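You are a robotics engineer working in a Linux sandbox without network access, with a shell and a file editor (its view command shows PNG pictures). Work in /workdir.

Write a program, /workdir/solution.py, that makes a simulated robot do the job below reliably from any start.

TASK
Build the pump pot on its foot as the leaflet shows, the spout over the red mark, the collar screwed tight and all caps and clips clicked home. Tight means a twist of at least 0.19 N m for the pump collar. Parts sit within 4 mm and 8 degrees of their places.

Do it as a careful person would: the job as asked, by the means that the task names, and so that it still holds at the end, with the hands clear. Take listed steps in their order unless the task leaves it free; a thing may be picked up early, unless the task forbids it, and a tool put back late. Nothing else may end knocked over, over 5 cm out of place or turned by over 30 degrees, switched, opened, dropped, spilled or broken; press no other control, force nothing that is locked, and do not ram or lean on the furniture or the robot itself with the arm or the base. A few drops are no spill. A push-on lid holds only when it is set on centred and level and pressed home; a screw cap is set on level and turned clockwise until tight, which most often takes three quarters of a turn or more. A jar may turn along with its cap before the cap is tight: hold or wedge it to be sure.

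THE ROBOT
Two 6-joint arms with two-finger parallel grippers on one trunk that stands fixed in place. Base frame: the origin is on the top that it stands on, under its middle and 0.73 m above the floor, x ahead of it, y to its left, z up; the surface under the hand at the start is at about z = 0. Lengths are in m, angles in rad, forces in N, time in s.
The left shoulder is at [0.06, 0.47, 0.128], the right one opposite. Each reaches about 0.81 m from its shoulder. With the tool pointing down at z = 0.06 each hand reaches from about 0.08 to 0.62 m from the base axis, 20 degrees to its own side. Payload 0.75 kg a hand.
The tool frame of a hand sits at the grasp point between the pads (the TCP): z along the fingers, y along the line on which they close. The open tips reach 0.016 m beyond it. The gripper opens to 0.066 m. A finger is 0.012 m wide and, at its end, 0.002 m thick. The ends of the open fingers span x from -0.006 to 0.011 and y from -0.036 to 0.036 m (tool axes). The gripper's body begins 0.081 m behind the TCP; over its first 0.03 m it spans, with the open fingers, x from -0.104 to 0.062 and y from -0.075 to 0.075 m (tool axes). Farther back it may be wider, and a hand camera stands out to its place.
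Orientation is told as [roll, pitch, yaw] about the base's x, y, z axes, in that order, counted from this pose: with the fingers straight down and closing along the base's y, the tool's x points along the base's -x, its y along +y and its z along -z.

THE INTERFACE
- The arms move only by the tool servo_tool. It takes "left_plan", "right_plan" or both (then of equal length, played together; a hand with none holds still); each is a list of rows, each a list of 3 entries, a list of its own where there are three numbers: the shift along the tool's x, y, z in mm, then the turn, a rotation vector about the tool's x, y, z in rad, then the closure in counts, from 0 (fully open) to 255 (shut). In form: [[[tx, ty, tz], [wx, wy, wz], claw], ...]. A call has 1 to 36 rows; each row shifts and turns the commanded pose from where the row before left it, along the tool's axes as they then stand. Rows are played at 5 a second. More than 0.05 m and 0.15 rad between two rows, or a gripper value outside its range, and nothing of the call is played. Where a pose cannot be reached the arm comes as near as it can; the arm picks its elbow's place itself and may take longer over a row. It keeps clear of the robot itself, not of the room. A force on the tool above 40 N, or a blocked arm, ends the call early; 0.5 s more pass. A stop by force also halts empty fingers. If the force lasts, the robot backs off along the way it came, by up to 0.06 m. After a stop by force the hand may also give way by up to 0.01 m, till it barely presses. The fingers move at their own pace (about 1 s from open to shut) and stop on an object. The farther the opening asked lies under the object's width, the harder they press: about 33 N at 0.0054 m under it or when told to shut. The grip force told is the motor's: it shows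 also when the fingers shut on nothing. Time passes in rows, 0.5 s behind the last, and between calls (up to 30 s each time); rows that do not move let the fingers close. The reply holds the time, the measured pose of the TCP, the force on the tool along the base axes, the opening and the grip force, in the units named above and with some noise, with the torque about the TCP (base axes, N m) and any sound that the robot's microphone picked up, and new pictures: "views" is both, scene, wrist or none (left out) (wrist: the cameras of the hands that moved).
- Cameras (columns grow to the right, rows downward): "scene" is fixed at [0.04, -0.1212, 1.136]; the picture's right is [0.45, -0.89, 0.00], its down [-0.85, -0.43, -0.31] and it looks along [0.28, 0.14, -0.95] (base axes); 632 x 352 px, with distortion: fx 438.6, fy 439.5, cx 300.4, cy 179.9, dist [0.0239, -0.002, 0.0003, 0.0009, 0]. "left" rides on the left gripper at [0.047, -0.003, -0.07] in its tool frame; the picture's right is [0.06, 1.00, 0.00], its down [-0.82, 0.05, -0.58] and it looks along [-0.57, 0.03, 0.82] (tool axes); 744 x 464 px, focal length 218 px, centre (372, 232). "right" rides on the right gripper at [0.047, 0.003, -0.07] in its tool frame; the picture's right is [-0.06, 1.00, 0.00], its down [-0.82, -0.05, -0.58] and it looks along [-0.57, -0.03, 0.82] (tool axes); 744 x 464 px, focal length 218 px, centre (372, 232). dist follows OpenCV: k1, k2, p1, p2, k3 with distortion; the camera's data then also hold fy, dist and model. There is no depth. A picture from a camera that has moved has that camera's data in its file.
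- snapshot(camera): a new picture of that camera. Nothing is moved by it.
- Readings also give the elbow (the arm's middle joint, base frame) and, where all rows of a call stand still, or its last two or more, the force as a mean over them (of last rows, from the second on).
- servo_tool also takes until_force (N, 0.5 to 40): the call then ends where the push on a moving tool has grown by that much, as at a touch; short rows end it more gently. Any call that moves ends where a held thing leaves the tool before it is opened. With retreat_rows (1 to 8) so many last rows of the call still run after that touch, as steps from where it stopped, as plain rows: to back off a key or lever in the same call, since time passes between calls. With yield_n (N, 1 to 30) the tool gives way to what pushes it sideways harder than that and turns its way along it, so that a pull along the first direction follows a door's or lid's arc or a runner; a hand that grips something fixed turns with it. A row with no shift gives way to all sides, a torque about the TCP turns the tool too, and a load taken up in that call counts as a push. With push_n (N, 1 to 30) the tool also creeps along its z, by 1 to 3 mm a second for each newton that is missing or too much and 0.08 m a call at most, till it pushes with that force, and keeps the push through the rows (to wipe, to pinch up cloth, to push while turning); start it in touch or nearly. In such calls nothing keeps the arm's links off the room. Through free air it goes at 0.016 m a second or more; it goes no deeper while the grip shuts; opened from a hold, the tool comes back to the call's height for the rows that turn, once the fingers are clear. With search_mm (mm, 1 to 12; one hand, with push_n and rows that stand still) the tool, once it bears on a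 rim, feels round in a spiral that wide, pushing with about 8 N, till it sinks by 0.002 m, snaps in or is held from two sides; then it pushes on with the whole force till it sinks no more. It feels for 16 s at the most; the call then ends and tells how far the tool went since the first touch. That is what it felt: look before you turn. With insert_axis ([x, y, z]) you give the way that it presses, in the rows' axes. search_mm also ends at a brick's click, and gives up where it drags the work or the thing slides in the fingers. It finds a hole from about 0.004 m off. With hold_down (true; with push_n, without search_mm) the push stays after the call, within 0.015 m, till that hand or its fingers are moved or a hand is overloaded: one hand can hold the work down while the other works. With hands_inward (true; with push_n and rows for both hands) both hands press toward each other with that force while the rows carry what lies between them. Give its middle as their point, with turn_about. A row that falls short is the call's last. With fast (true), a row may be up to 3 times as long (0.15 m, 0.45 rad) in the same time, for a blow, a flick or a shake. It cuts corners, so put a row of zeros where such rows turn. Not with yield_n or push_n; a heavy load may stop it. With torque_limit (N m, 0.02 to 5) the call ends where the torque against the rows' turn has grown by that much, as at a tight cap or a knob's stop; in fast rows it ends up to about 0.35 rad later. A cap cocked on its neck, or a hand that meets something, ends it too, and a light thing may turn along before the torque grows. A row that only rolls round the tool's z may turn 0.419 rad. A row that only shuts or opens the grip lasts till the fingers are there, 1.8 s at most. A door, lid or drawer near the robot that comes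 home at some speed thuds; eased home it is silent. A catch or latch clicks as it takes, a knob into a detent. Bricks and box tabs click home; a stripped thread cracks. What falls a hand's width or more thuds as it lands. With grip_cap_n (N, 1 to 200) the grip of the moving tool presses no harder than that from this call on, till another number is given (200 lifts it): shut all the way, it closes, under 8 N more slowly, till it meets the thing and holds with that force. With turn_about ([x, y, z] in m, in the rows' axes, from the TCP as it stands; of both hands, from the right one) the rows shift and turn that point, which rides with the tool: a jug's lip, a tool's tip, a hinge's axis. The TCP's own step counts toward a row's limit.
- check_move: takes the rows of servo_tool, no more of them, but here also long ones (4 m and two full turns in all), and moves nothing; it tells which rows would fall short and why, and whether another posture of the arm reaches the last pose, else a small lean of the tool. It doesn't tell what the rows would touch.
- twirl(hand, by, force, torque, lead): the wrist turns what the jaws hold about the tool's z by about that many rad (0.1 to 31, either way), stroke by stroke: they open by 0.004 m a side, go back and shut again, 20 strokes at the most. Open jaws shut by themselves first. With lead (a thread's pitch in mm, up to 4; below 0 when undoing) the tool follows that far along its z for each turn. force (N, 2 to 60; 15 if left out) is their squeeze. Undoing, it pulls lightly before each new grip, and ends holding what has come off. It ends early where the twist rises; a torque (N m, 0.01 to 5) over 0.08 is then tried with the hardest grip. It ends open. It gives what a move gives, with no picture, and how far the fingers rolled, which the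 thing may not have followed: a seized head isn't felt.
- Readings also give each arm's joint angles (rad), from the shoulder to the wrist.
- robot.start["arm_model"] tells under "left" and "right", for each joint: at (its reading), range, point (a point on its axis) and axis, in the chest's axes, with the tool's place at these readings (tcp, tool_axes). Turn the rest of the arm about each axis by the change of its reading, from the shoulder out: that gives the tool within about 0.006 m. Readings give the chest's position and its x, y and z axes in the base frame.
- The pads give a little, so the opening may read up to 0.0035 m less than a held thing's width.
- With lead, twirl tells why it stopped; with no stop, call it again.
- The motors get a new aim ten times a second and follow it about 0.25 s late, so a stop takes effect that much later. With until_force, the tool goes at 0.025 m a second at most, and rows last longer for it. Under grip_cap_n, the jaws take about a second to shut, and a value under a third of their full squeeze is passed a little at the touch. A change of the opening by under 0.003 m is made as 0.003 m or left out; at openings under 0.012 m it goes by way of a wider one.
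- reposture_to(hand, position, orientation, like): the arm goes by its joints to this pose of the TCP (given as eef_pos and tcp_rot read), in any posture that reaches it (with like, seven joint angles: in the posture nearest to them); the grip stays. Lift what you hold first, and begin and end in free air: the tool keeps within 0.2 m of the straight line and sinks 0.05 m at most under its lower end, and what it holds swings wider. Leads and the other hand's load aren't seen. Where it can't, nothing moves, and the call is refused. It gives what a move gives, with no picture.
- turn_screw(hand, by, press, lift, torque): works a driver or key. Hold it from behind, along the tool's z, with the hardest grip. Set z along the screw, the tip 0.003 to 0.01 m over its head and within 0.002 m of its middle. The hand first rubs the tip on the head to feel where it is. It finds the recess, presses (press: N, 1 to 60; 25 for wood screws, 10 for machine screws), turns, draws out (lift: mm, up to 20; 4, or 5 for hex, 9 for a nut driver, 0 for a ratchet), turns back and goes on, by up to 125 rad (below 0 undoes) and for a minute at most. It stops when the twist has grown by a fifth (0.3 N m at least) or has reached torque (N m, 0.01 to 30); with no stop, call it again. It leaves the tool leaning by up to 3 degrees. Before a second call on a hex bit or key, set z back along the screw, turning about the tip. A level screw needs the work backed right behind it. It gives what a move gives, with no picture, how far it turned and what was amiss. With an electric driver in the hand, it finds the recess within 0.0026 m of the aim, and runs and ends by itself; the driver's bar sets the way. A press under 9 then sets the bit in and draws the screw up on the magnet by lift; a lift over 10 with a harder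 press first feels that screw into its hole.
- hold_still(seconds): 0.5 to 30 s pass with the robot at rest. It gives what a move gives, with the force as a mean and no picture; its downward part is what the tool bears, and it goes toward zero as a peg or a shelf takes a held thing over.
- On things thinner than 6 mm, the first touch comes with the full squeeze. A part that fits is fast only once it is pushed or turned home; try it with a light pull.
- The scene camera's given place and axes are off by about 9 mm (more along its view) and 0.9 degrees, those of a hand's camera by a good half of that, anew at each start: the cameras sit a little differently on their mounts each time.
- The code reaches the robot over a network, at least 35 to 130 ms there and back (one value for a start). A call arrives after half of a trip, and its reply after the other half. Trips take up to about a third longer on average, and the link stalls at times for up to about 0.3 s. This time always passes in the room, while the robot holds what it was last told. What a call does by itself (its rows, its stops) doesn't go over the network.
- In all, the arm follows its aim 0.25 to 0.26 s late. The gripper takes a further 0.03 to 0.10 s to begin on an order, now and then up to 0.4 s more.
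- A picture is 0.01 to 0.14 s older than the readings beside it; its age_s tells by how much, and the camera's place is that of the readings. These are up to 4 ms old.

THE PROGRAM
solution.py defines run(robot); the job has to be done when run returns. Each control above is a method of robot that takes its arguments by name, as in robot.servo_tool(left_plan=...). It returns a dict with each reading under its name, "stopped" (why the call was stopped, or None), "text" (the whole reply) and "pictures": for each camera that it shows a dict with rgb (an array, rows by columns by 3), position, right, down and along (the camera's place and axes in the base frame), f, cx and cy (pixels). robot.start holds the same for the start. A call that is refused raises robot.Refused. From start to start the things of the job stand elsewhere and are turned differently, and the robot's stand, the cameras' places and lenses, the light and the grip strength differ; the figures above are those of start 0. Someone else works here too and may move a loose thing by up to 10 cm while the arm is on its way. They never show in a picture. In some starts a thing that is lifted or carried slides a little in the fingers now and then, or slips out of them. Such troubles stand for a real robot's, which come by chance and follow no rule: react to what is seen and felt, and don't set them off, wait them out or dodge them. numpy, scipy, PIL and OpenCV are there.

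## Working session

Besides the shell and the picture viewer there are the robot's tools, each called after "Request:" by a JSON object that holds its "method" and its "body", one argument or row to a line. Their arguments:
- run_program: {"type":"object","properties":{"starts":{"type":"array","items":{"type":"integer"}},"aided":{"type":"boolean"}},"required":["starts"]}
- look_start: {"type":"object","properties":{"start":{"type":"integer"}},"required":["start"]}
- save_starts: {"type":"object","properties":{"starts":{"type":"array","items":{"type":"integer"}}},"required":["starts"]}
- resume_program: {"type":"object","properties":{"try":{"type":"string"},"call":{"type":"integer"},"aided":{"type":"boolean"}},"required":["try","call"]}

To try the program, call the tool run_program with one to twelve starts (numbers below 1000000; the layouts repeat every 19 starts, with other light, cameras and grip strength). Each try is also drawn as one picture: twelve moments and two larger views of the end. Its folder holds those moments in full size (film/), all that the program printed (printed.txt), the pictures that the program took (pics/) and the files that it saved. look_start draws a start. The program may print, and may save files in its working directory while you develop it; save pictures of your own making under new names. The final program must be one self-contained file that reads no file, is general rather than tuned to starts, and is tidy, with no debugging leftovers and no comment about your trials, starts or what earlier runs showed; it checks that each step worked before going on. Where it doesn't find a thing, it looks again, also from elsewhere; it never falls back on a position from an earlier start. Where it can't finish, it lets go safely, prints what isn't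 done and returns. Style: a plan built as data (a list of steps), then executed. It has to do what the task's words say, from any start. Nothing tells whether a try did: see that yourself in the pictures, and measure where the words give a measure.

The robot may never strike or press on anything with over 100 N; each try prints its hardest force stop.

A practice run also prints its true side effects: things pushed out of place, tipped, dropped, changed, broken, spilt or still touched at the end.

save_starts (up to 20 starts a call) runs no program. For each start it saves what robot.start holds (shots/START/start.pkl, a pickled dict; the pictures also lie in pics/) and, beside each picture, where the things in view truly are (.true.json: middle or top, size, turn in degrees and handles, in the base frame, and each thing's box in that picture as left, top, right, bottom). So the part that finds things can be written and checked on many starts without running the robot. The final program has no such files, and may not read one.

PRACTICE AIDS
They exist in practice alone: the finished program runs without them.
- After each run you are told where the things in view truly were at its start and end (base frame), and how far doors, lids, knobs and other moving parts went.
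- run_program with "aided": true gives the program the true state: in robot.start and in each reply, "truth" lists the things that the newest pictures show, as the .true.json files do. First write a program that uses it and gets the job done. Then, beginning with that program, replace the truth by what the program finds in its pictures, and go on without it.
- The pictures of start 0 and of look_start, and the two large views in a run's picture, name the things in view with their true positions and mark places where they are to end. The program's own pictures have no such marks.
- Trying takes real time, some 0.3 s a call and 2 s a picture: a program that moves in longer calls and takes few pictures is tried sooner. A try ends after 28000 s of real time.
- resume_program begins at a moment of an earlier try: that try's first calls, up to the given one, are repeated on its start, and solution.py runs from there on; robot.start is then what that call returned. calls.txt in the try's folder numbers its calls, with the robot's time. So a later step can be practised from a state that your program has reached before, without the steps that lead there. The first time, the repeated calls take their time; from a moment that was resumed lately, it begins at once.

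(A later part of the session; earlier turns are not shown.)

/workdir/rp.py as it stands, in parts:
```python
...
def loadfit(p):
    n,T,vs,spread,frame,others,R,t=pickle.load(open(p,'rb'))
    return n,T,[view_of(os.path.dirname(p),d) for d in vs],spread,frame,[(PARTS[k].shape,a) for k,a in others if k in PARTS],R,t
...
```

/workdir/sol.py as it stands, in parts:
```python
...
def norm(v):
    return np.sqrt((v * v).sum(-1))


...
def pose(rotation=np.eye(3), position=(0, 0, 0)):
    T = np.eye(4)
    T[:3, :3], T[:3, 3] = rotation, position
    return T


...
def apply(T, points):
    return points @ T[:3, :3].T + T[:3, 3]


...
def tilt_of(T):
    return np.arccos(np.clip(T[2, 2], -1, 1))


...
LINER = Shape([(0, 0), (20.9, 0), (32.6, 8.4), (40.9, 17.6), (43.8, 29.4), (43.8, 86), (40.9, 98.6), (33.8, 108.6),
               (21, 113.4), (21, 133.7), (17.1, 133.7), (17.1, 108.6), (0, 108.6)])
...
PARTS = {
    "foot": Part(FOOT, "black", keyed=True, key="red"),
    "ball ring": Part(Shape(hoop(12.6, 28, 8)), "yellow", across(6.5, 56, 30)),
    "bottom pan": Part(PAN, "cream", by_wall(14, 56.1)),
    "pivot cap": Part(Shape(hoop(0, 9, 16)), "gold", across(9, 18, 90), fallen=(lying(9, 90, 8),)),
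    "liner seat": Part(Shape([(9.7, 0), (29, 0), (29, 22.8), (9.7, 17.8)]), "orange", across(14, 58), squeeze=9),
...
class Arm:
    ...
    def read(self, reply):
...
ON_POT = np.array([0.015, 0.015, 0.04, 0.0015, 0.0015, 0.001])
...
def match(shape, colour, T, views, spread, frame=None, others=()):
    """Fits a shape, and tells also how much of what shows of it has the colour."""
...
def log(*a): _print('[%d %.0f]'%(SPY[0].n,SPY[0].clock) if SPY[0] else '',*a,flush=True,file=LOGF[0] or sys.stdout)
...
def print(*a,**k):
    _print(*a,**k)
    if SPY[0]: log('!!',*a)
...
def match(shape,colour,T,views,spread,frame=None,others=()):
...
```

```bash
cd /workdir; export OMP_NUM_THREADS=1; python t51.py 'neck seal' 040 2>&1 | tail -70; grep '!!' runs/040_*/log.txt | sed 's/runs.040_start//; s/log.txt//' | cut -c1-130
```

```text
040/77  l15 z  1.6 off pinch  0.4 cam -1.1 htilt 1 -> ('166.', '10') high at  124  [ 2.4 -5.8  3.1]
040/77 EASE z  0.4 off pinch -0.4 cam -1.0 htilt 1 -> ('154.', '0')   [-0.5 -0.7  2.4]
040/79  l15 z  0.7 off pinch -0.0 cam  0.4 htilt 1 -> ('154.', '0')   [-0.8  1.8  0.7]
040/81  l15 z  2.2 off pinch  0.2 cam  1.5 htilt 1 -> ('167.', '14') high at  -79  [-0.3  0.8 -2.2]
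040/81  l15 z  1.0 off pinch  0.7 cam -0.3 htilt 0 -> ('167.', '15') high at -154  [  4.2 -10.9   3.8]
040/81  l15 z  2.3 off pinch  0.4 cam  0.7 htilt 0 -> ('168.', '19') high at -108  [ 3.9 -7.   0.2]
040/81  l15 z  1.6 off pinch  1.0 cam -0.8 htilt 1 -> ('154.', '0')   [  7.  -11.3   4.6]
040/82  l15 z  3.8 off pinch -0.0 cam -1.7 htilt 1 -> ('169.', '20') high at  108  [ 1.2 -1.   3. ]
040/82   l7 z  1.4 off pinch -0.3 cam -0.7 htilt 0 -> ('154.', '0')   [ 1.2 -2.1  3.3]
040/83   l0 z -0.2 off pinch -0.7 cam -0.7 htilt 1 -> ('154.', '0')   [ 0.2 -0.9  2.4]
040/84  r15 z  3.3 off pinch -0.4 cam  0.5 htilt 0 -> ('167.', '14') high at  -60  [5.5 8.7 2.5]
040/84  r15 z  0.8 off pinch -0.1 cam -1.4 htilt 0 -> ('172.', '28') high at -150  [1.9 2.8 6.7]
040/84  r15 z  1.6 off pinch  0.9 cam -1.8 htilt 1 -> ('171.', '28') high at   19  [ 4.   7.1 12.1]
040/84  r15 z  1.6 off pinch  0.5 cam -0.1 htilt 2 -> ('171.', '30') high at   43  [-0.3 -0.9 10.8]
040/84  r15 z  2.1 off pinch -0.5 cam  0.8 htilt 1 -> ('171.', '32') high at   52  [-2.8 -5.   3.8]
040/85   l0 z -0.6 off pinch -1.4 cam -0.4 htilt 1 -> ('154.', '0')   [ 3.3 -4.8  0.3]
040/87  r15 z  2.2 off pinch  1.3 cam  0.5 htilt 2 -> ('169.', '27') high at -170  [5.4 5.6 2.7]
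040/87  r15 z -1.8 off pinch  0.5 cam  0.2 htilt 0 -> ('154.', '0')   [-1.3 -1.8  1.3]
040/89   r0 z  0.7 off pinch  0.5 cam  1.3 htilt 1 -> ('154.', '0')   [ 1.5  1.7 -1.3]
040/91   r7 z  1.7 off pinch -0.2 cam  0.0 htilt 1 -> ('154.', '0')   [-0.3  0.6  1.6]
040/92  l15 z -0.1 off pinch  1.6 cam  0.4 htilt 3 -> ('169.', '20') high at   92  [-2.2  5.  -2.6]
040/92  r15 z  0.7 off pinch -0.0 cam -0.2 htilt 1 -> ('168.', '17') high at    1  [ 4.6 11.9  3.5]
040/92  r15 z  0.7 off pinch -0.0 cam  1.0 htilt 1 -> ('168.', '17') high at  -63  [ 5.  11.5  2.8]
040/92  l15 z  1.6 off pinch -0.1 cam  0.6 htilt 1 -> ('164.', '10') high at  -36  [ 4.7 -7.5  1.6]
040/92 EASE z  0.1 off pinch -0.8 cam -1.1 htilt 1 -> ('154.', '0')   [ 1.6 -1.4  3.7]
040/93   r7 z -0.7 off pinch -0.2 cam  1.0 htilt 1 -> ('154.', '0')   [0.6 1.8 2.4]
77/:[272 333] !! fit glass liner: the left hand is empty
77/:[1456 1748] !! fit handle: the handle does not go into its place
77/:[1613 1966] !! BUILT owed 0
79/:[823 1029] !! fit bellows: something near the bellows has been moved
79/:[1533 1916] !! BUILT owed 0
81/:[555 742] !! fit neck seal: the neck seal does not sit in its place
81/:[604 809] !! fit neck seal: the neck seal does not sit in its place
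81/:[650 877] !! fit neck seal: the neck seal does not sit in its place
81/:[820 1097] !! fit riser tube: no finger gets at the riser tube
81/:[839 1147] !! fit riser tube: the riser tube is not where it was
81/:[856 1186] !! fit riser tube: the riser tube is not where it was
81/:[875 1228] !! fit riser tube: the riser tube is not where it was
81/:[890 1264] !! fit riser tube: the riser tube is not where it was
81/:[957 1376] !! fit riser tube: the riser tube is nowhere to be seen
81/:[957 1376] !! GAVE UP 11 fit riser tube
82/:[265 366] !! fit steel jacket: the steel jacket is not where it was
82/:[528 714] !! fit neck seal: the neck seal does not sit in its place
82/:[1399 1868] !! BUILT owed 0
83/:[1409 1789] !! BUILT owed 0
84/:[543 675] !! fit neck seal: the neck seal does not sit in its place
84/:[594 741] !! fit neck seal: the neck seal does not sit in its place
84/:[658 817] !! fit neck seal: the neck seal does not sit in its place
84/:[775 951] !! fit neck seal: the neck seal does not sit in its place
84/:[822 1024] !! fit neck seal: the neck seal is not where it was
84/:[894 1113] !! fit neck seal: the neck seal does not sit in its place
84/:[898 1123] !! GAVE UP 9 fit neck seal
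85/:[486 659] !! fit neck seal: the neck seal is not where it was
85/:[1486 1960] !! BUILT owed 0
87/:[390 559] !! fit steel jacket: the steel jacket is not where it was
87/:[632 912] !! fit neck seal: the neck seal does not sit in its place
87/:[1616 2251] !! BUILT owed 0
89/:[651 837] !! fit spout: something near the spout has been moved
89/:[1524 1925] !! BUILT owed 0
91/:[1095 1469] !! fit spout: no hand can bring the spout to its place
91/:[1837 2419] !! FALSE ALARM the collar does not sit in its place
91/:[1837 2419] !! screw collar: the collar does not sit in its place
91/:[1899 2505] !! fit press cap: the press cap is not where it was
91/:[2048 2728] !! BUILT owed 0
92/:[535 738] !! fit neck seal: the neck seal does not sit in its place
92/:[585 806] !! fit neck seal: the neck seal does not sit in its place
92/:[630 868] !! fit neck seal: the neck seal does not sit in its place
92/:[1573 2141] !! BUILT owed 0
93/:[1423 1820] !! BUILT owed 0
```

```bash
cd /workdir; sed -n 264,297p src/s6_survey.py; cat src/s1_geom.py | head -60
```

```text
class Eyes:
    """Takes the pictures, and keeps the scene up to date by them."""

    def __init__(self, scene):
        self.scene = scene

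    def look(self, arm):
        picture = arm.play([arm.aim], views="wrist")["pictures"][arm.side]
        other = self.scene.other(arm)
        balls = [np.column_stack(one.balls(one.q, hand_balls(one.width))) for one in (arm, other)]
        return View(picture, arm, np.vstack([balls[0][:4], balls[1]]) + [0, 0, 0, 0.003])

    def look_round(self, arms, stray=0.0):
        views = []
        for arm in arms:
            self.scene.park(self.scene.other(arm))
            for q in SURVEY + RANDOM.uniform(-stray, stray, SURVEY.shape):
                if self.scene.clearance(arm, q[None], self.scene.load(arm)) > 0.01:
                    self.scene.go(arm, q)
                    views.append(self.look(arm))
            self.scene.park(arm)
            views.append(self.look(arm))
        return views

    def look_at(self, shape, T, taken=(), but=(), slants=(0, 1.1), square_to=UP * 0):
        """A close picture of a shape at T, from another side than those taken already.

        The slants are the least and the most angle from straight above; it may be asked to look square to an axis.
        """
        scene, target, choices = self.scene, apply(T, shape.middle), []
        things = [(other, inv(at) @ T) for other, at in scene.things(but) + scene.room[1:]
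                  if norm(apply(at, other.middle) - target) < other.radius + 0.12]
        heading, slant, roll = RANDOM.uniform((0, slants[0], 0), (2 * np.pi, slants[1], 2 * np.pi), (3000, 3)).T
        tools = shift(*target) @ turn(Z, heading) @ turn(Y, np.pi - slant) @ turn(Z, roll)
"""Builds the pump pot on its foot, in the order of the leaflet.

The arms first look over the table; the parts that they see also calibrate the arms and their cameras.
Then the steps of PLAN are carried out: each part is found, taken, measured in the hand, set in its place
and checked there. Poses are 4 x 4 matrices in the base frame; lengths are in m, those of shapes in mm.
"""
from contextlib import suppress
from copy import copy
from dataclasses import dataclass
from operator import attrgetter

import cv2
import numpy as np
from scipy.optimize import least_squares
from scipy.spatial import ConvexHull
from scipy.spatial.transform import Rotation

UP = np.array([0.0, 0.0, 1.0])
X, Y, Z = 0, 1, 2
RANDOM = np.random.default_rng(0)


class Trouble(Exception):
    """Something did not go as meant."""


class NoWay(Trouble):
    """An arm cannot get where it is wanted; it has not moved."""


class NoRoom(NoWay):
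    """A hand has no room where it would have to let a part go."""


# ---------------------------------------------------------------- geometry

def norm(v):
    return np.sqrt((v * v).sum(-1))


def unit(v):
    return v / np.maximum(norm(v), 1e-12)[..., None]


def pose(rotation=np.eye(3), position=(0, 0, 0)):
    T = np.eye(4)
    T[:3, :3], T[:3, 3] = rotation, position
    return T


def shift(x=0.0, y=0.0, z=0.0):
    return pose(position=(x, y, z))


def turn(axis, angle):
    """The turn about one of the axes X, Y, Z; an array of angles gives an array of poses."""
    i, j = (axis + 1) % 3, (axis + 2) % 3
    T = np.zeros(np.shape(angle) + (4, 4))
    T[..., axis, axis] = T[..., 3, 3] = 1
    T[..., i, i] = T[..., j, j] = np.cos(angle)
```

```bash
cd /workdir; export OMP_NUM_THREADS=1; python t51.py 'neck seal' 039 2>&1 | tail -50; grep -h 'next_move neck seal' runs/040_*/log.txt | cut -c1-120; python t51.py 'trim band' 040 2>&1 | tail -50
```

```text
039/57  l15 z  2.4 off pinch -1.1 cam  0.2 htilt 0 -> ('154.', '0')   [ 0.9 -1.2  2.4]
039/59   l0 z  2.5 off pinch -0.0 cam -0.4 htilt 0 -> ('169.', '24') high at   82  [ 2.  -2.6  9.3]
039/59  l15 z  1.9 off pinch -0.0 cam  1.0 htilt 1 -> ('154.', '0')   [-0.7 -2.   2.4]
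039/61  r15 z  2.1 off pinch  0.8 cam  0.2 htilt 2 -> ('169.', '17')   [ 4.9 11.3  4.2]
039/61  l15 z  1.9 off pinch  0.0 cam -0.6 htilt 1 -> ('154.', '0')   [ 0.3 -1.2  3. ]
039/62  l15 z  0.0 off pinch  0.6 cam  0.2 htilt 1 -> ('154.', '0')   [-1.4  2.8  0.5]
039/63  l15 z  1.9 off pinch -0.4 cam  0.5 htilt 1 -> ('154.', '0')   [ 1.7 -1.3  3.2]
039/64   l7 z  1.3 off pinch -0.1 cam -1.3 htilt 0 -> ('169.', '30') high at   68  [ 0.3 -0.8  9.1]
039/64  l15 z  1.9 off pinch  0.1 cam -0.5 htilt 2 -> ('170.', '24') high at   73  [-0.1  0.9  5.6]
039/64  l15 z  1.5 off pinch  0.6 cam -0.7 htilt 1 -> ('169.', '23') high at   71  [ 1.1 -0.4  6.1]
039/64  l15 z  0.7 off pinch -0.0 cam  0.2 htilt 1 -> ('154.', '0')   [1.3 0.5 2.7]
039/66   l0 z  1.8 off pinch -0.7 cam -0.4 htilt 1 -> ('169.', '25') high at   44  [ 3.4 -2.9  8.6]
039/66  l15 z -0.8 off pinch -0.0 cam -0.4 htilt 1 -> ('154.', '0')   [ 0.6 -0.2  2.7]
039/67  l15 z  1.3 off pinch  0.1 cam -0.2 htilt 1 -> ('154.', '0')   [ 0.3 -0.3  1.9]
039/69  l15 z -0.4 off pinch  0.2 cam  0.1 htilt 0 -> ('154.', '0')   [ 1.  -1.7  2.6]
039/70   r0 z  1.2 off pinch  0.3 cam -0.6 htilt 0 -> ('48.', '99')   [2.6 6.2 2.6]
039/71   l7 z  1.0 off pinch  0.2 cam -0.5 htilt 1 -> ('154.', '0')   [-0.2 -0.8  2.3]
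039/74   r7 z  1.9 off pinch -0.7 cam  0.3 htilt 1 -> ('154.', '0')   [5.6 6.4 2.3]
[523 639] next_move neck seal left w3 cost 1.7 pitch 15 stop None
[469 595] next_move neck seal left w3 cost 1.8 pitch 15 stop None
[510 679] next_move neck seal left w3 cost 1.7 pitch 15 stop None
[559 754] next_move neck seal left w3 cost 2.2 pitch 15 stop None
[608 820] next_move neck seal left w3 cost 2.2 pitch 15 stop None
[652 884] next_move neck seal left w3 cost 2.0 pitch 15 stop None
[478 653] next_move neck seal left w3 cost 2.0 pitch 15 stop None
[532 725] next_move neck seal right w3 cost 1.5 pitch 15 stop [171.8  19.9]
[567 773] next_move neck seal left w3 cost 1.6 pitch 7 stop None
[437 576] next_move neck seal right w3 cost 1.5 pitch 7 stop [277.3  41.1]
[475 636] next_move neck seal left w3 cost 1.5 pitch 0 stop None
[498 615] next_move neck seal right w3 cost 1.8 pitch 15 stop None
[547 686] next_move neck seal right w3 cost 2.4 pitch 15 stop None
[598 752] next_move neck seal right w3 cost 2.3 pitch 15 stop None
[662 827] next_move neck seal right w3 cost 2.1 pitch 30 stop [192.1  39.9]
[701 876] next_move neck seal right w3 cost 1.9 pitch 15 stop None
[779 962] next_move neck seal left w3 cost 2.1 pitch 30 stop [230.8  33. ]
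[816 1012] next_move neck seal right w3 cost 1.9 pitch 15 stop None
[833 1047] next_move neck seal right w3 cost 2.2 pitch 15 stop None
[482 652] next_move neck seal left w3 cost 1.5 pitch 0 stop None
[497 683] next_move neck seal left w3 cost 1.5 pitch 0 stop None
[586 848] next_move neck seal right w3 cost 1.8 pitch 15 stop None
[636 922] next_move neck seal right w3 cost 1.8 pitch 15 stop None
[471 609] next_move neck seal right w3 cost 1.7 pitch 0 stop None
[462 614] next_move neck seal right w3 cost 1.6 pitch 7 stop None
[486 675] next_move neck seal left w3 cost 1.7 pitch 15 stop None
[539 750] next_move neck seal right w3 cost 2.0 pitch 15 stop None
[587 811] next_move neck seal right w3 cost 2.3 pitch 15 stop None
[632 874] next_move neck seal left w3 cost 2.2 pitch 15 stop None
[494 656] next_move neck seal right w3 cost 1.7 pitch 7 stop None
040/77  l15 z  0.2 off pinch  0.5 cam  0.2 htilt 0 -> ('52.', '0')   [-0.2  1.2  1. ]
040/79   l0 z -0.9 off pinch  0.9 cam -0.5 htilt 1 -> ('52.', '0')   [ 0.7 -3.3  3. ]
040/81  l15 z -1.1 off pinch  1.0 cam -0.5 htilt 1 -> ('52.', '0')   [-0.4  0.2 -0.1]
040/82   l0 z -2.2 off pinch -0.3 cam  0.7 htilt 2 -> ('52.', '0')   [ 1.2 -2.5  2.3]
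040/83  l15 z -1.8 off pinch -1.1 cam -0.3 htilt 3 -> ('52.', '0')   [-1.  -0.1  3.1]
040/84  l15 z  0.6 off pinch  0.2 cam  0.5 htilt 0 -> ('52.', '0')   [ 5.9 -9.4  1.8]
040/85   l0 z -2.6 off pinch -0.4 cam -0.4 htilt 2 -> ('52.', '0')   [ 0.6 -0.7  1.8]
040/87  l15 z -0.5 off pinch  0.2 cam -0.6 htilt 2 -> ('52.', '0')   [-1.3  0.6  1.2]
040/89  l15 z -0.4 off pinch -0.1 cam  0.2 htilt 1 -> ('52.', '0')   [ 0.2 -3.  -0.4]
040/91  l15 z -0.7 off pinch  0.1 cam  0.5 htilt 1 -> ('52.', '0')   [-1.5  3.   0.4]
040/92  l15 z -1.5 off pinch  0.5 cam  1.7 htilt 32 -> ('52.', '0')   [ 0.6 -7.5  2. ]
040/93  l15 z -0.8 off pinch  0.5 cam  0.8 htilt 1 -> ('52.', '0')   [ 4.4 -8.3  2.5]
```

```bash
cd /workdir; export OMP_NUM_THREADS=1; python t51.py 'riser tube' 040 039 2>&1 | tail -40; grep -h 'next_move riser' runs/040_*/log.txt | cut -c1-120; grep -n '=====' runs/040_start81/log.txt | tail -3
```

```text
039/57  r60 z -0.2 off pinch  0.9 cam -1.0 htilt 1 -> ('119.', '0')   [ 0.7 -0.5  1.7]
039/59  l60 z  1.3 off pinch  0.6 cam -0.3 htilt 0 -> ('119.', '0')   [ 0.4 -0.7  2.4]
039/61  l45 z -0.9 off pinch -0.1 cam -0.4 htilt 1 -> ('119.', '0')   [ 1.  -0.6  2.6]
039/62  l45 z -0.9 off pinch  1.7 cam -1.8 htilt 0 -> ('119.', '0')   [-3.5  3.4 -2.5]
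039/63  l45 z  0.5 off pinch -0.5 cam -0.9 htilt 0 -> ('119.', '0')   [ 0.6 -0.2  2.8]
039/64  l45 z  2.5 off pinch -1.0 cam -1.4 htilt 1 -> ('119.', '0')   [-0.6 -1.2  2.7]
039/66  l45 z -1.4 off pinch -1.4 cam -1.4 htilt 0 -> ('119.', '0')   [ 0.6 -0.4  2.4]
039/67  r45 z -0.6 off pinch  0.1 cam  0.7 htilt 0 -> ('119.', '0')   [0.6 0.8 2.6]
039/69  r60 z  0.5 off pinch -1.5 cam -1.3 htilt 0 -> ('119.', '0')   [2.  1.7 2.9]
039/71  l60 z -0.3 off pinch  0.7 cam  0.1 htilt 1 -> ('119.', '0')   [ 0.2 -0.1  2.6]
039/74  r45 z -0.3 off pinch -0.3 cam  0.3 htilt 0 -> ('119.', '0') high at -124  [ 0.1 -0.4  2. ]
040/77  r60 z -2.5 off pinch -0.4 cam  0.4 htilt 0 -> ('119.', '0')   [0.4 0.7 1.6]
040/79  l45 z -1.0 off pinch -1.5 cam  1.4 htilt 0 -> ('119.', '0') high at   60  [-2.7  2.6 -1.7]
040/81  l45 z  1.5 off pinch -0.5 cam  0.6 htilt 0 -> ('127.', '15')   [ 1.  -0.1  2.6]
040/82  l45 z -0.4 off pinch -0.4 cam  0.5 htilt 1 -> ('119.', '0')   [ 0.8 -0.1  3.3]
040/83  l45 z  1.0 off pinch  1.0 cam -0.9 htilt 0 -> ('119.', '0')   [-0.6 -0.7  2.4]
040/85  l45 z  0.4 off pinch  1.1 cam -1.2 htilt 0 -> ('119.', '0')   [ 0.7 -0.2  2.5]
040/87  r45 z -0.8 off pinch -0.7 cam -0.0 htilt 0 -> ('119.', '0') high at  -76  [1.5 0.6 2.4]
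040/89  r45 z  0.5 off pinch -2.4 cam -1.4 htilt 1 -> ('119.', '0')   [ 0.8 -0.5  2.7]
040/91  l45 z -0.7 off pinch -0.3 cam  0.1 htilt 0 -> ('119.', '0') high at   37  [ 0.8 -1.1  2.2]
040/92  r45 z  0.4 off pinch -0.3 cam  0.2 htilt 0 -> ('119.', '0')   [1.4 1.4 2.6]
040/93  r45 z -1.0 off pinch -0.9 cam  1.1 htilt 1 -> ('119.', '0') high at   45  [0.2 0.7 2.2]
[649 808] next_move riser tube right w47 cost 3.0 pitch 60 stop None
[571 696] next_move riser tube right w47 cost 4.2 pitch 90 stop [ 98.1 -62.9]
[617 752] next_move riser tube left w47 cost 2.1 pitch 45 stop None
[745 996] next_move riser tube left w47 cost 2.5 pitch 45 stop None
[833 1136] next_move riser tube left w47 cost 2.4 pitch 45 stop None
[850 1172] next_move riser tube left w47 cost 2.6 pitch 45 stop None
[869 1214] next_move riser tube left w47 cost 2.5 pitch 45 stop None
[886 1254] next_move riser tube left w47 cost 2.5 pitch 45 stop None
[686 905] next_move riser tube left w47 cost 2.6 pitch 45 stop None
[564 741] next_move riser tube left w47 cost 2.1 pitch 45 stop None
[594 792] next_move riser tube left w8 cost 2.8 pitch 60 stop [184.1  16.4]
[640 858] next_move riser tube left w47 cost 2.3 pitch 45 stop None
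[738 1045] next_move riser tube right w47 cost 2.0 pitch 45 stop None
[561 710] next_move riser tube right w47 cost 1.9 pitch 45 stop None
[566 730] next_move riser tube left w8 cost 3.1 pitch 75 stop [158.   37.3]
[604 785] next_move riser tube left w47 cost 2.2 pitch 45 stop None
[766 1048] next_move riser tube right w47 cost 2.5 pitch 45 stop None
[601 779] next_move riser tube right w47 cost 2.3 pitch 45 stop None
391:[510 679] ===== 9 fit neck seal
601:[686 926] ===== 10 fit shoulder
643:[745 996] ===== 11 fit riser tube
```

```bash
cd /workdir; awk '/===== 11/{f=1} f' runs/040_start81/log.txt | grep -v 'fit check_home' | cut -c1-210 | head -75
```

```text
[745 996] ===== 11 fit riser tube
[745 996] next_move riser tube left w47 cost 2.5 pitch 45 stop None
[748 1002] jaws left 62.7
[751 1010] fit approach riser tube  m0.80 c0.79 n203 moved [ 0.2 -0.1 -0.1]° [0.3 0.6 0.7]mm mid [ 118.7 -216.4   15.1] tilt 80.2 true [ 118. -217.   15.] 81 143.0
[751 1010] review 
[754 1013] settle [ 0.9 -0.9  0.3] 0.1°
[755 1014] fit approach riser tube  m0.80 c0.92 n178 moved [ 0.  -0.  -0.4]° [-0.   0.6  0.2]mm mid [ 118.7 -215.8   15.3] tilt 80.1 true [ 118. -217.   15.] 81 143.0
[760 1018] settle [ 0.8 -0.3  0.1] 0.3°
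[761 1020] jaws left 45.3
[766 1025] fit take riser tube hand m0.84 c0.91 n185 moved [ 0.5 -1.7  0.2]° [ 2.2  1.  -0.4]mm mid [ 114.4 -213.4   46.6] tilt 80.9 true [ 113. -215.   43.] 79 143.0
[766 1025] fit take riser tube hand m0.84 c0.91 n185 moved [ 0.6 -2.   0.4]° [ 2.2  1.1 -0.5]mm mid [ 114.3 -213.2   46.9] tilt 81.1 true [ 113. -215.   43.] 79 143.0
[771 1038] fit sight riser tube hand m0.88 c0.88 n184 moved [-0.5  0.5 -0.2]° [-0.  -0.   0.1]mm mid [314.1  25.1 310.8] tilt 1.7 true [314.  23. 309.] 2 30.0
[771 1038] fit sight riser tube hand m0.88 c0.88 n181 moved [-0.1  1.2 -0.1]° [-0.2 -0.1  0.4]mm mid [314.6  24.4 310.5] tilt 2.2 true [314.  23. 309.] 2 30.0
[771 1038] fit sight shoulder  m0.81 c0.91 n319 moved [ 0.1 -0.2  0.6]° [-1.5 -0.2  0.6]mm mid [317.2  25.9 182.7] tilt 0.2 true [316.  25. 181.] 0 -92.0
[776 1043] settle [-1.  -0.5  0.8] 0.3°
[779 1047] fit sight riser tube hand m0.86 c0.89 n184 moved [ 0.   0.1 -0. ]° [-0.  -0.   0.1]mm mid [315.7  23.7 252.5] tilt 0.2 true [315.  22. 251.] 1 31.0
[779 1047] fit sight riser tube hand m0.86 c0.89 n182 moved [0.  0.3 0. ]° [-0.1 -0.   0.1]mm mid [315.8  23.5 252.4] tilt 0.4 true [315.  22. 251.] 1 31.0
[779 1047] fit sight shoulder  m0.82 c0.91 n324 moved [-0.3 -0.1 -0.1]° [-1.5  0.   1.6]mm mid [317.3  26.1 183.7] tilt 0.3 true [316.  25. 181.] 0 -92.0
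[784 1052] settle [-1.2 -0.1  1.5] 0.2°
[785 1053]    at [-0.5 -2.6 69.5] 0.5° F [-0.2 -1.4  2.2] w45.3
[786 1054]    at [ 0.9 -1.9 66.6] 0.2° F [-0.5  0.8  2. ] w45.3
[787 1054]    at [-0.5 -0.3 63. ] 0.3° F [ 3.1 -5.9  3.3] w45.3
[788 1056]    at [-0.2  0.4 61.8] 0.3° F [ 3.8 -6.1  3.2] w45.3
[789 1056]    at [ 0.5 -0.4 61.1] 0.2° F [ 4.3 -6.5  3. ] w45.3
[790 1057]    at [-0.4  0.6 57.3] 0.3° F [ 5.5 -6.6  3.8] w45.3
[791 1058]    at [-0.1  0.3 54.7] 0.3° F [ 4.6 -5.2  3.1] w45.3
[792 1059]    at [ 0.   0.  52.3] 0.3° F [ 4.5 -4.8  3.4] w45.3
[793 1060]    at [ 0.1  0.1 49.3] 0.4° F [ 4.4 -5.4  3. ] w45.3
[794 1060]    at [ 0.2 -0.5 48.4] 0.4° F [ 4.7 -5.4  2.7] w45.3
[795 1061]    at [-0.4  0.5 47.3] 0.2° F [ 1.5 -0.8 -1. ] w45.3
[796 1062]    at [-2.1 -0.2 45.7] 0.3° F [ 3.1 -4.6  2.7] w45.3
[797 1063]    at [-2.1  1.1 39.6] 0.5° F [0.  0.1 1.8] w45.3
[798 1064]    at [-1.1  0.4 33.2] 0.5° F [ 0.5 -1.4  2.6] w45.3
[799 1065]    at [ 0.2  0.2 27.8] 0.4° F [ 1.6 -2.1  3.4] w45.3
[800 1066]    at [ 0.8 -1.  25.3] 0.2° F [ 1.5 -1.6  2.4] w45.3
[801 1067]    at [ 0.9 -0.9 23.2] 0.2° F [ 1.8 -1.8  3. ] w45.3
[802 1068]    at [ 1.2 -1.2 20.7] 0.3° F [ 1.2 -0.9  3.7] w45.3
[803 1068]    at [ 0.7 -0.4 16.8] 0.2° F [ 0.8 -1.1  2.7] w45.3
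[804 1069]    at [ 0.2 -1.1 16.1] 0.4° F [ 0.6 -1.5  2.4] w45.3
[805 1070]    at [ 0.3 -0.4 14.4] 0.1° F [ 1.  -0.2  2.8] w45.3
[806 1071]    at [ 0.8 -0.  11.7] 0.2° F [-0.2 -0.2  3. ] w45.3
[807 1072]    at [ 0.7 -0.5  8.6] 0.2° F [1.2 0.7 3. ] w45.3
[808 1073]    at [ 0.4 -0.5  4.9] 0.2° F [ 1.3 -1.2  2.7] w45.3
[809 1074]    at [ 0.4 -0.5  1.5] 0.2° F [ 1.  -0.1  2.6] w45.3
[809 1074] lower 4 [ 0.4 -0.5  1.5] F [ 1.  -0.1  2.6]
[811 1075] jaws left 53.1
[814 1079] review {'push plate'}
[820 1097] !! fit riser tube: no finger gets at the riser tube
[833 1136] next_move riser tube left w47 cost 2.4 pitch 45 stop None
[836 1141] jaws left 62.1
[839 1147] fit approach riser tube  m0.00 c0.00 n0 moved [-0.  0. -0.]° [0. 0. 0.]mm mid [319.1  23.3 127.5] tilt 3.7 true [319.  11. 127.] 15 26.0
[839 1147] !! fit riser tube: the riser tube is not where it was
[850 1172] next_move riser tube left w47 cost 2.6 pitch 45 stop None
[853 1178] jaws left 62.1
[856 1186] fit approach riser tube  m0.00 c0.00 n0 moved [-0. -0. -0.]° [-0.  0.  0.]mm mid [318.6  24.7 127.7] tilt 3.9 true [319.  11. 127.] 15 26.0
[856 1186] !! fit riser tube: the riser tube is not where it was
[869 1214] next_move riser tube left w47 cost 2.5 pitch 45 stop None
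[872 1220] jaws left 62.1
[875 1228] fit approach riser tube  m0.00 c0.00 n0 moved [ 0.  0. -0.]° [-0.  0.  0.]mm mid [319.2  23.  127.3] tilt 4.5 true [319.  11. 127.] 15 26.0
[875 1228] !! fit riser tube: the riser tube is not where it was
[886 1254] next_move riser tube left w47 cost 2.5 pitch 45 stop None
[887 1256] jaws left 62.1
[890 1264] fit approach riser tube  m0.00 c0.00 n0 moved [-0.  0. -0.]° [-0.  0.  0.]mm mid [319.   21.8 127.8] tilt 4.5 true [319.  11. 127.] 15 26.0
[890 1264] !! fit riser tube: the riser tube is not where it was
[901 1286] find riser tube m0.16 c0.28 [398.6  90.9  13.5] tilt 81 [0.319, 0.011, 0.127]
[957 1376] find riser tube m0.25 c0.90 [ 601.1 -152.    13.5] tilt 81 [0.319, 0.011, 0.127]
[957 1376] !! fit riser tube: the riser tube is nowhere to be seen
[957 1376] !! GAVE UP 11 fit riser tube
```

```bash
cd /workdir; export OMP_NUM_THREADS=1; cat rp.py; cat > t60.py <<'E'
from rp import *
import re,sys
for run in sorted(sum((glob.glob('runs/%s_*'%r) for r in sys.argv[1:]),[])):
    L=open(run+'/log.txt').read().split('\n')
    cs=sorted({int(re.match(r'\[(\d+)',l).group(1)) for l in L if 'fit sight glass liner  m' in l})
    out=[]
    for c in cs:
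        p=sorted(glob.glob(run+'/fits/%04d_*glassliner.pkl'%c))[-1]
        n,T,views,spread,frame,others,R,truth=loadfit(p)
        J=[a for s,a in others if s is PARTS['steel jacket'].shape]
        if not J: continue
        f=match(LINER,'metal',T,views,[.06,.06,.001,.0015,.0015,.001],pose(position=T[:3,3]),others)
        j=match(PARTS['trim band'].shape if 0 else PARTS['steel jacket'].shape,'metal',J[0],views,ON_POT,None,[o for o in others if o[0] is not PARTS['steel jacket'].shape]+[(LINER,f.T)])
        r=match(LINER,'metal',T,views,spread,frame,others)
        neck=lambda A:apply(A,np.array([0,0,.13]))[:2]
        out.append('%d: q%.2f free q%.2f t%.1f off %.1f/%.1f jq%.2f n%d (%s)'%(c,r.quality,f.quality,np.degrees(tilt_of(f.T)),norm(neck(r.T)-apply(j.T,np.array([0,0,.13]))[:2])*1e3,norm(neck(f.T)-apply(j.T,np.array([0,0,.13]))[:2])*1e3,j.quality,j.count,truth and truth['tilt']))
    print(run[5:],*out,sep='\n   ')
E
time python t60.py 040
```

```text
# replay of saved fits
import sol,pickle,glob,cv2,numpy as np,os
from sol import *
def arm_of(d):
    a=Arm.__new__(Arm);a.side=d['side'];a.sign=-1 if a.side=='left' else 1;a.shoulder=np.array([.06,-.47*a.sign,.128]);a.errors=d['errors'];a.mount=d['mount'];a.table=d['table'];a.q=d['q'];a.width=d['width'];return a
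def view_of(folder,d):
    return View(dict(rgb=cv2.imread(folder+'/v%s.png'%d['tag']),f=d['f'],cx=d['centre'][0]+.5,cy=d['centre'][1]+.5),arm_of(d),d['balls'])
def loadfit(p):
    n,T,vs,spread,frame,others,R,t=pickle.load(open(p,'rb'))
    return n,T,[view_of(os.path.dirname(p),d) for d in vs],spread,frame,[(PARTS[k].shape,a) for k,a in others if k in PARTS],R,t
import json
def job_at(run,ck):
    class R: start={};Refused=Exception
    cwd=os.getcwd();os.chdir('/tmp');job=restore(R(),os.path.join(cwd,'runs',run,'ck_%s.pkl'%ck));os.chdir(cwd);sol.SPY[0]=None;sol.LOGF[0]=None;return job
def pic_view(job,path,width=.012):
    d=json.load(open(path+'.json'));arm=job.scene.arms[path.endswith('right')];d['rgb']=cv2.imread(path+'.png')[...,::-1].copy()
    arm.q=arm.solve(camera_pose(d)@inv(arm.mount));arm.width=width;o=job.scene.other(arm)
    balls=[np.column_stack(one.balls(one.q, hand_balls(one.width))) for one in (arm, o)]
    return View(d,arm,balls[0][:4])
def pics_after(run,call,n):
    L=sorted((int(os.path.basename(p).split('_')[0]),p[:-4]) for p in glob.glob('runs/%s/pics/*.png'%run));return [p for k,p in L if k>call][:n]
def pics_after_ck(job,run,n):
    L=pics_after(run,0,9999);cams=[(a.links(a.q)[2]@a.mount)[:3,3] for a in job.scene.arms if abs(a.q-a.home).max()>.1]
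    k=max(i for i,p in enumerate(L) if min(norm(np.array(json.load(open(p+'.json'))['position'])-c) for c in cams)<.0006);return L[k+1:k+1+n]
040_start77
   546: q0.59 free q0.59 t0.1 off 1.3/1.3 jq0.76 n233 (0)
040_start79
   496: q0.57 free q0.57 t0.2 off 0.8/0.8 jq0.77 n264 (0)
040_start81
   534: q0.56 free q0.56 t0.0 off 0.8/0.7 jq0.77 n239 (0)
   584: q0.54 free q0.54 t0.3 off 1.1/1.1 jq0.76 n239 (0)
   631: q0.56 free q0.56 t0.1 off 0.7/0.7 jq0.77 n219 (0)
   674: q0.58 free q0.58 t0.1 off 1.0/1.0 jq0.79 n232 (0)
040_start82
   508: q0.57 free q0.57 t0.2 off 1.4/1.4 jq0.74 n296 (0)
   591: q0.56 free q0.56 t0.3 off 2.0/2.1 jq0.80 n297 (0)
   593: q0.57 free q0.58 t0.5 off 1.4/1.5 jq0.78 n291 (0)
040_start83
   498: q0.50 free q0.45 t1.1 off 1.2/1.4 jq0.82 n155 (0)
040_start84
   528: q0.56 free q0.56 t0.1 off 0.6/0.6 jq0.77 n263 (0)
   573: q0.37 free q0.38 t2.0 off 2.2/2.9 jq0.73 n243 (7)
   620: q0.39 free q0.41 t2.9 off 4.1/6.9 jq0.79 n246 (7)
   638: q0.43 free q0.43 t1.4 off 4.6/4.7 jq0.80 n288 (7)
   723: q0.39 free q0.37 t2.8 off 5.0/7.8 jq0.80 n235 (7)
   725: q0.37 free q0.37 t4.2 off 5.2/7.7 jq0.80 n251 (7)
   741: q0.41 free q0.41 t1.2 off 3.9/4.0 jq0.75 n282 (7)
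   863: q0.38 free q0.39 t3.5 off 5.0/7.9 jq0.81 n253 (6)
   865: q0.39 free q0.38 t3.2 off 4.7/7.7 jq0.80 n264 (6)
040_start85
   525: q0.55 free q0.54 t0.3 off 1.3/1.2 jq0.83 n154 (0)
   527: q0.54 free q0.55 t0.4 off 1.3/1.1 jq0.83 n155 (0)
040_start87
   609: q0.49 free q0.49 t0.2 off 0.7/0.7 jq0.75 n239 (0)
   660: q0.50 free q0.50 t0.3 off 0.7/0.7 jq0.74 n237 (0)
   662: q0.51 free q0.51 t0.3 off 0.7/0.7 jq0.75 n237 (0)
040_start89
   498: q0.43 free q0.43 t0.3 off 0.7/0.7 jq0.78 n149 (0)
040_start91
   491: q0.50 free q0.50 t0.7 off 0.2/0.4 jq0.80 n257 (0)
040_start92
   512: q0.51 free q0.51 t0.3 off 1.1/1.1 jq0.75 n287 (0)
   564: q0.52 free q0.52 t0.5 off 1.2/1.2 jq0.72 n276 (0)
   609: q0.52 free q0.52 t0.6 off 1.9/1.9 jq0.73 n275 (0)
   652: q0.57 free q0.57 t0.3 off 1.2/1.2 jq0.74 n287 (0)
040_start93
   519: q0.52 free q0.49 t1.0 off 0.5/0.9 jq0.77 n290 (0)
real	0m8.054s
user	0m7.480s
sys	0m0.341s
```

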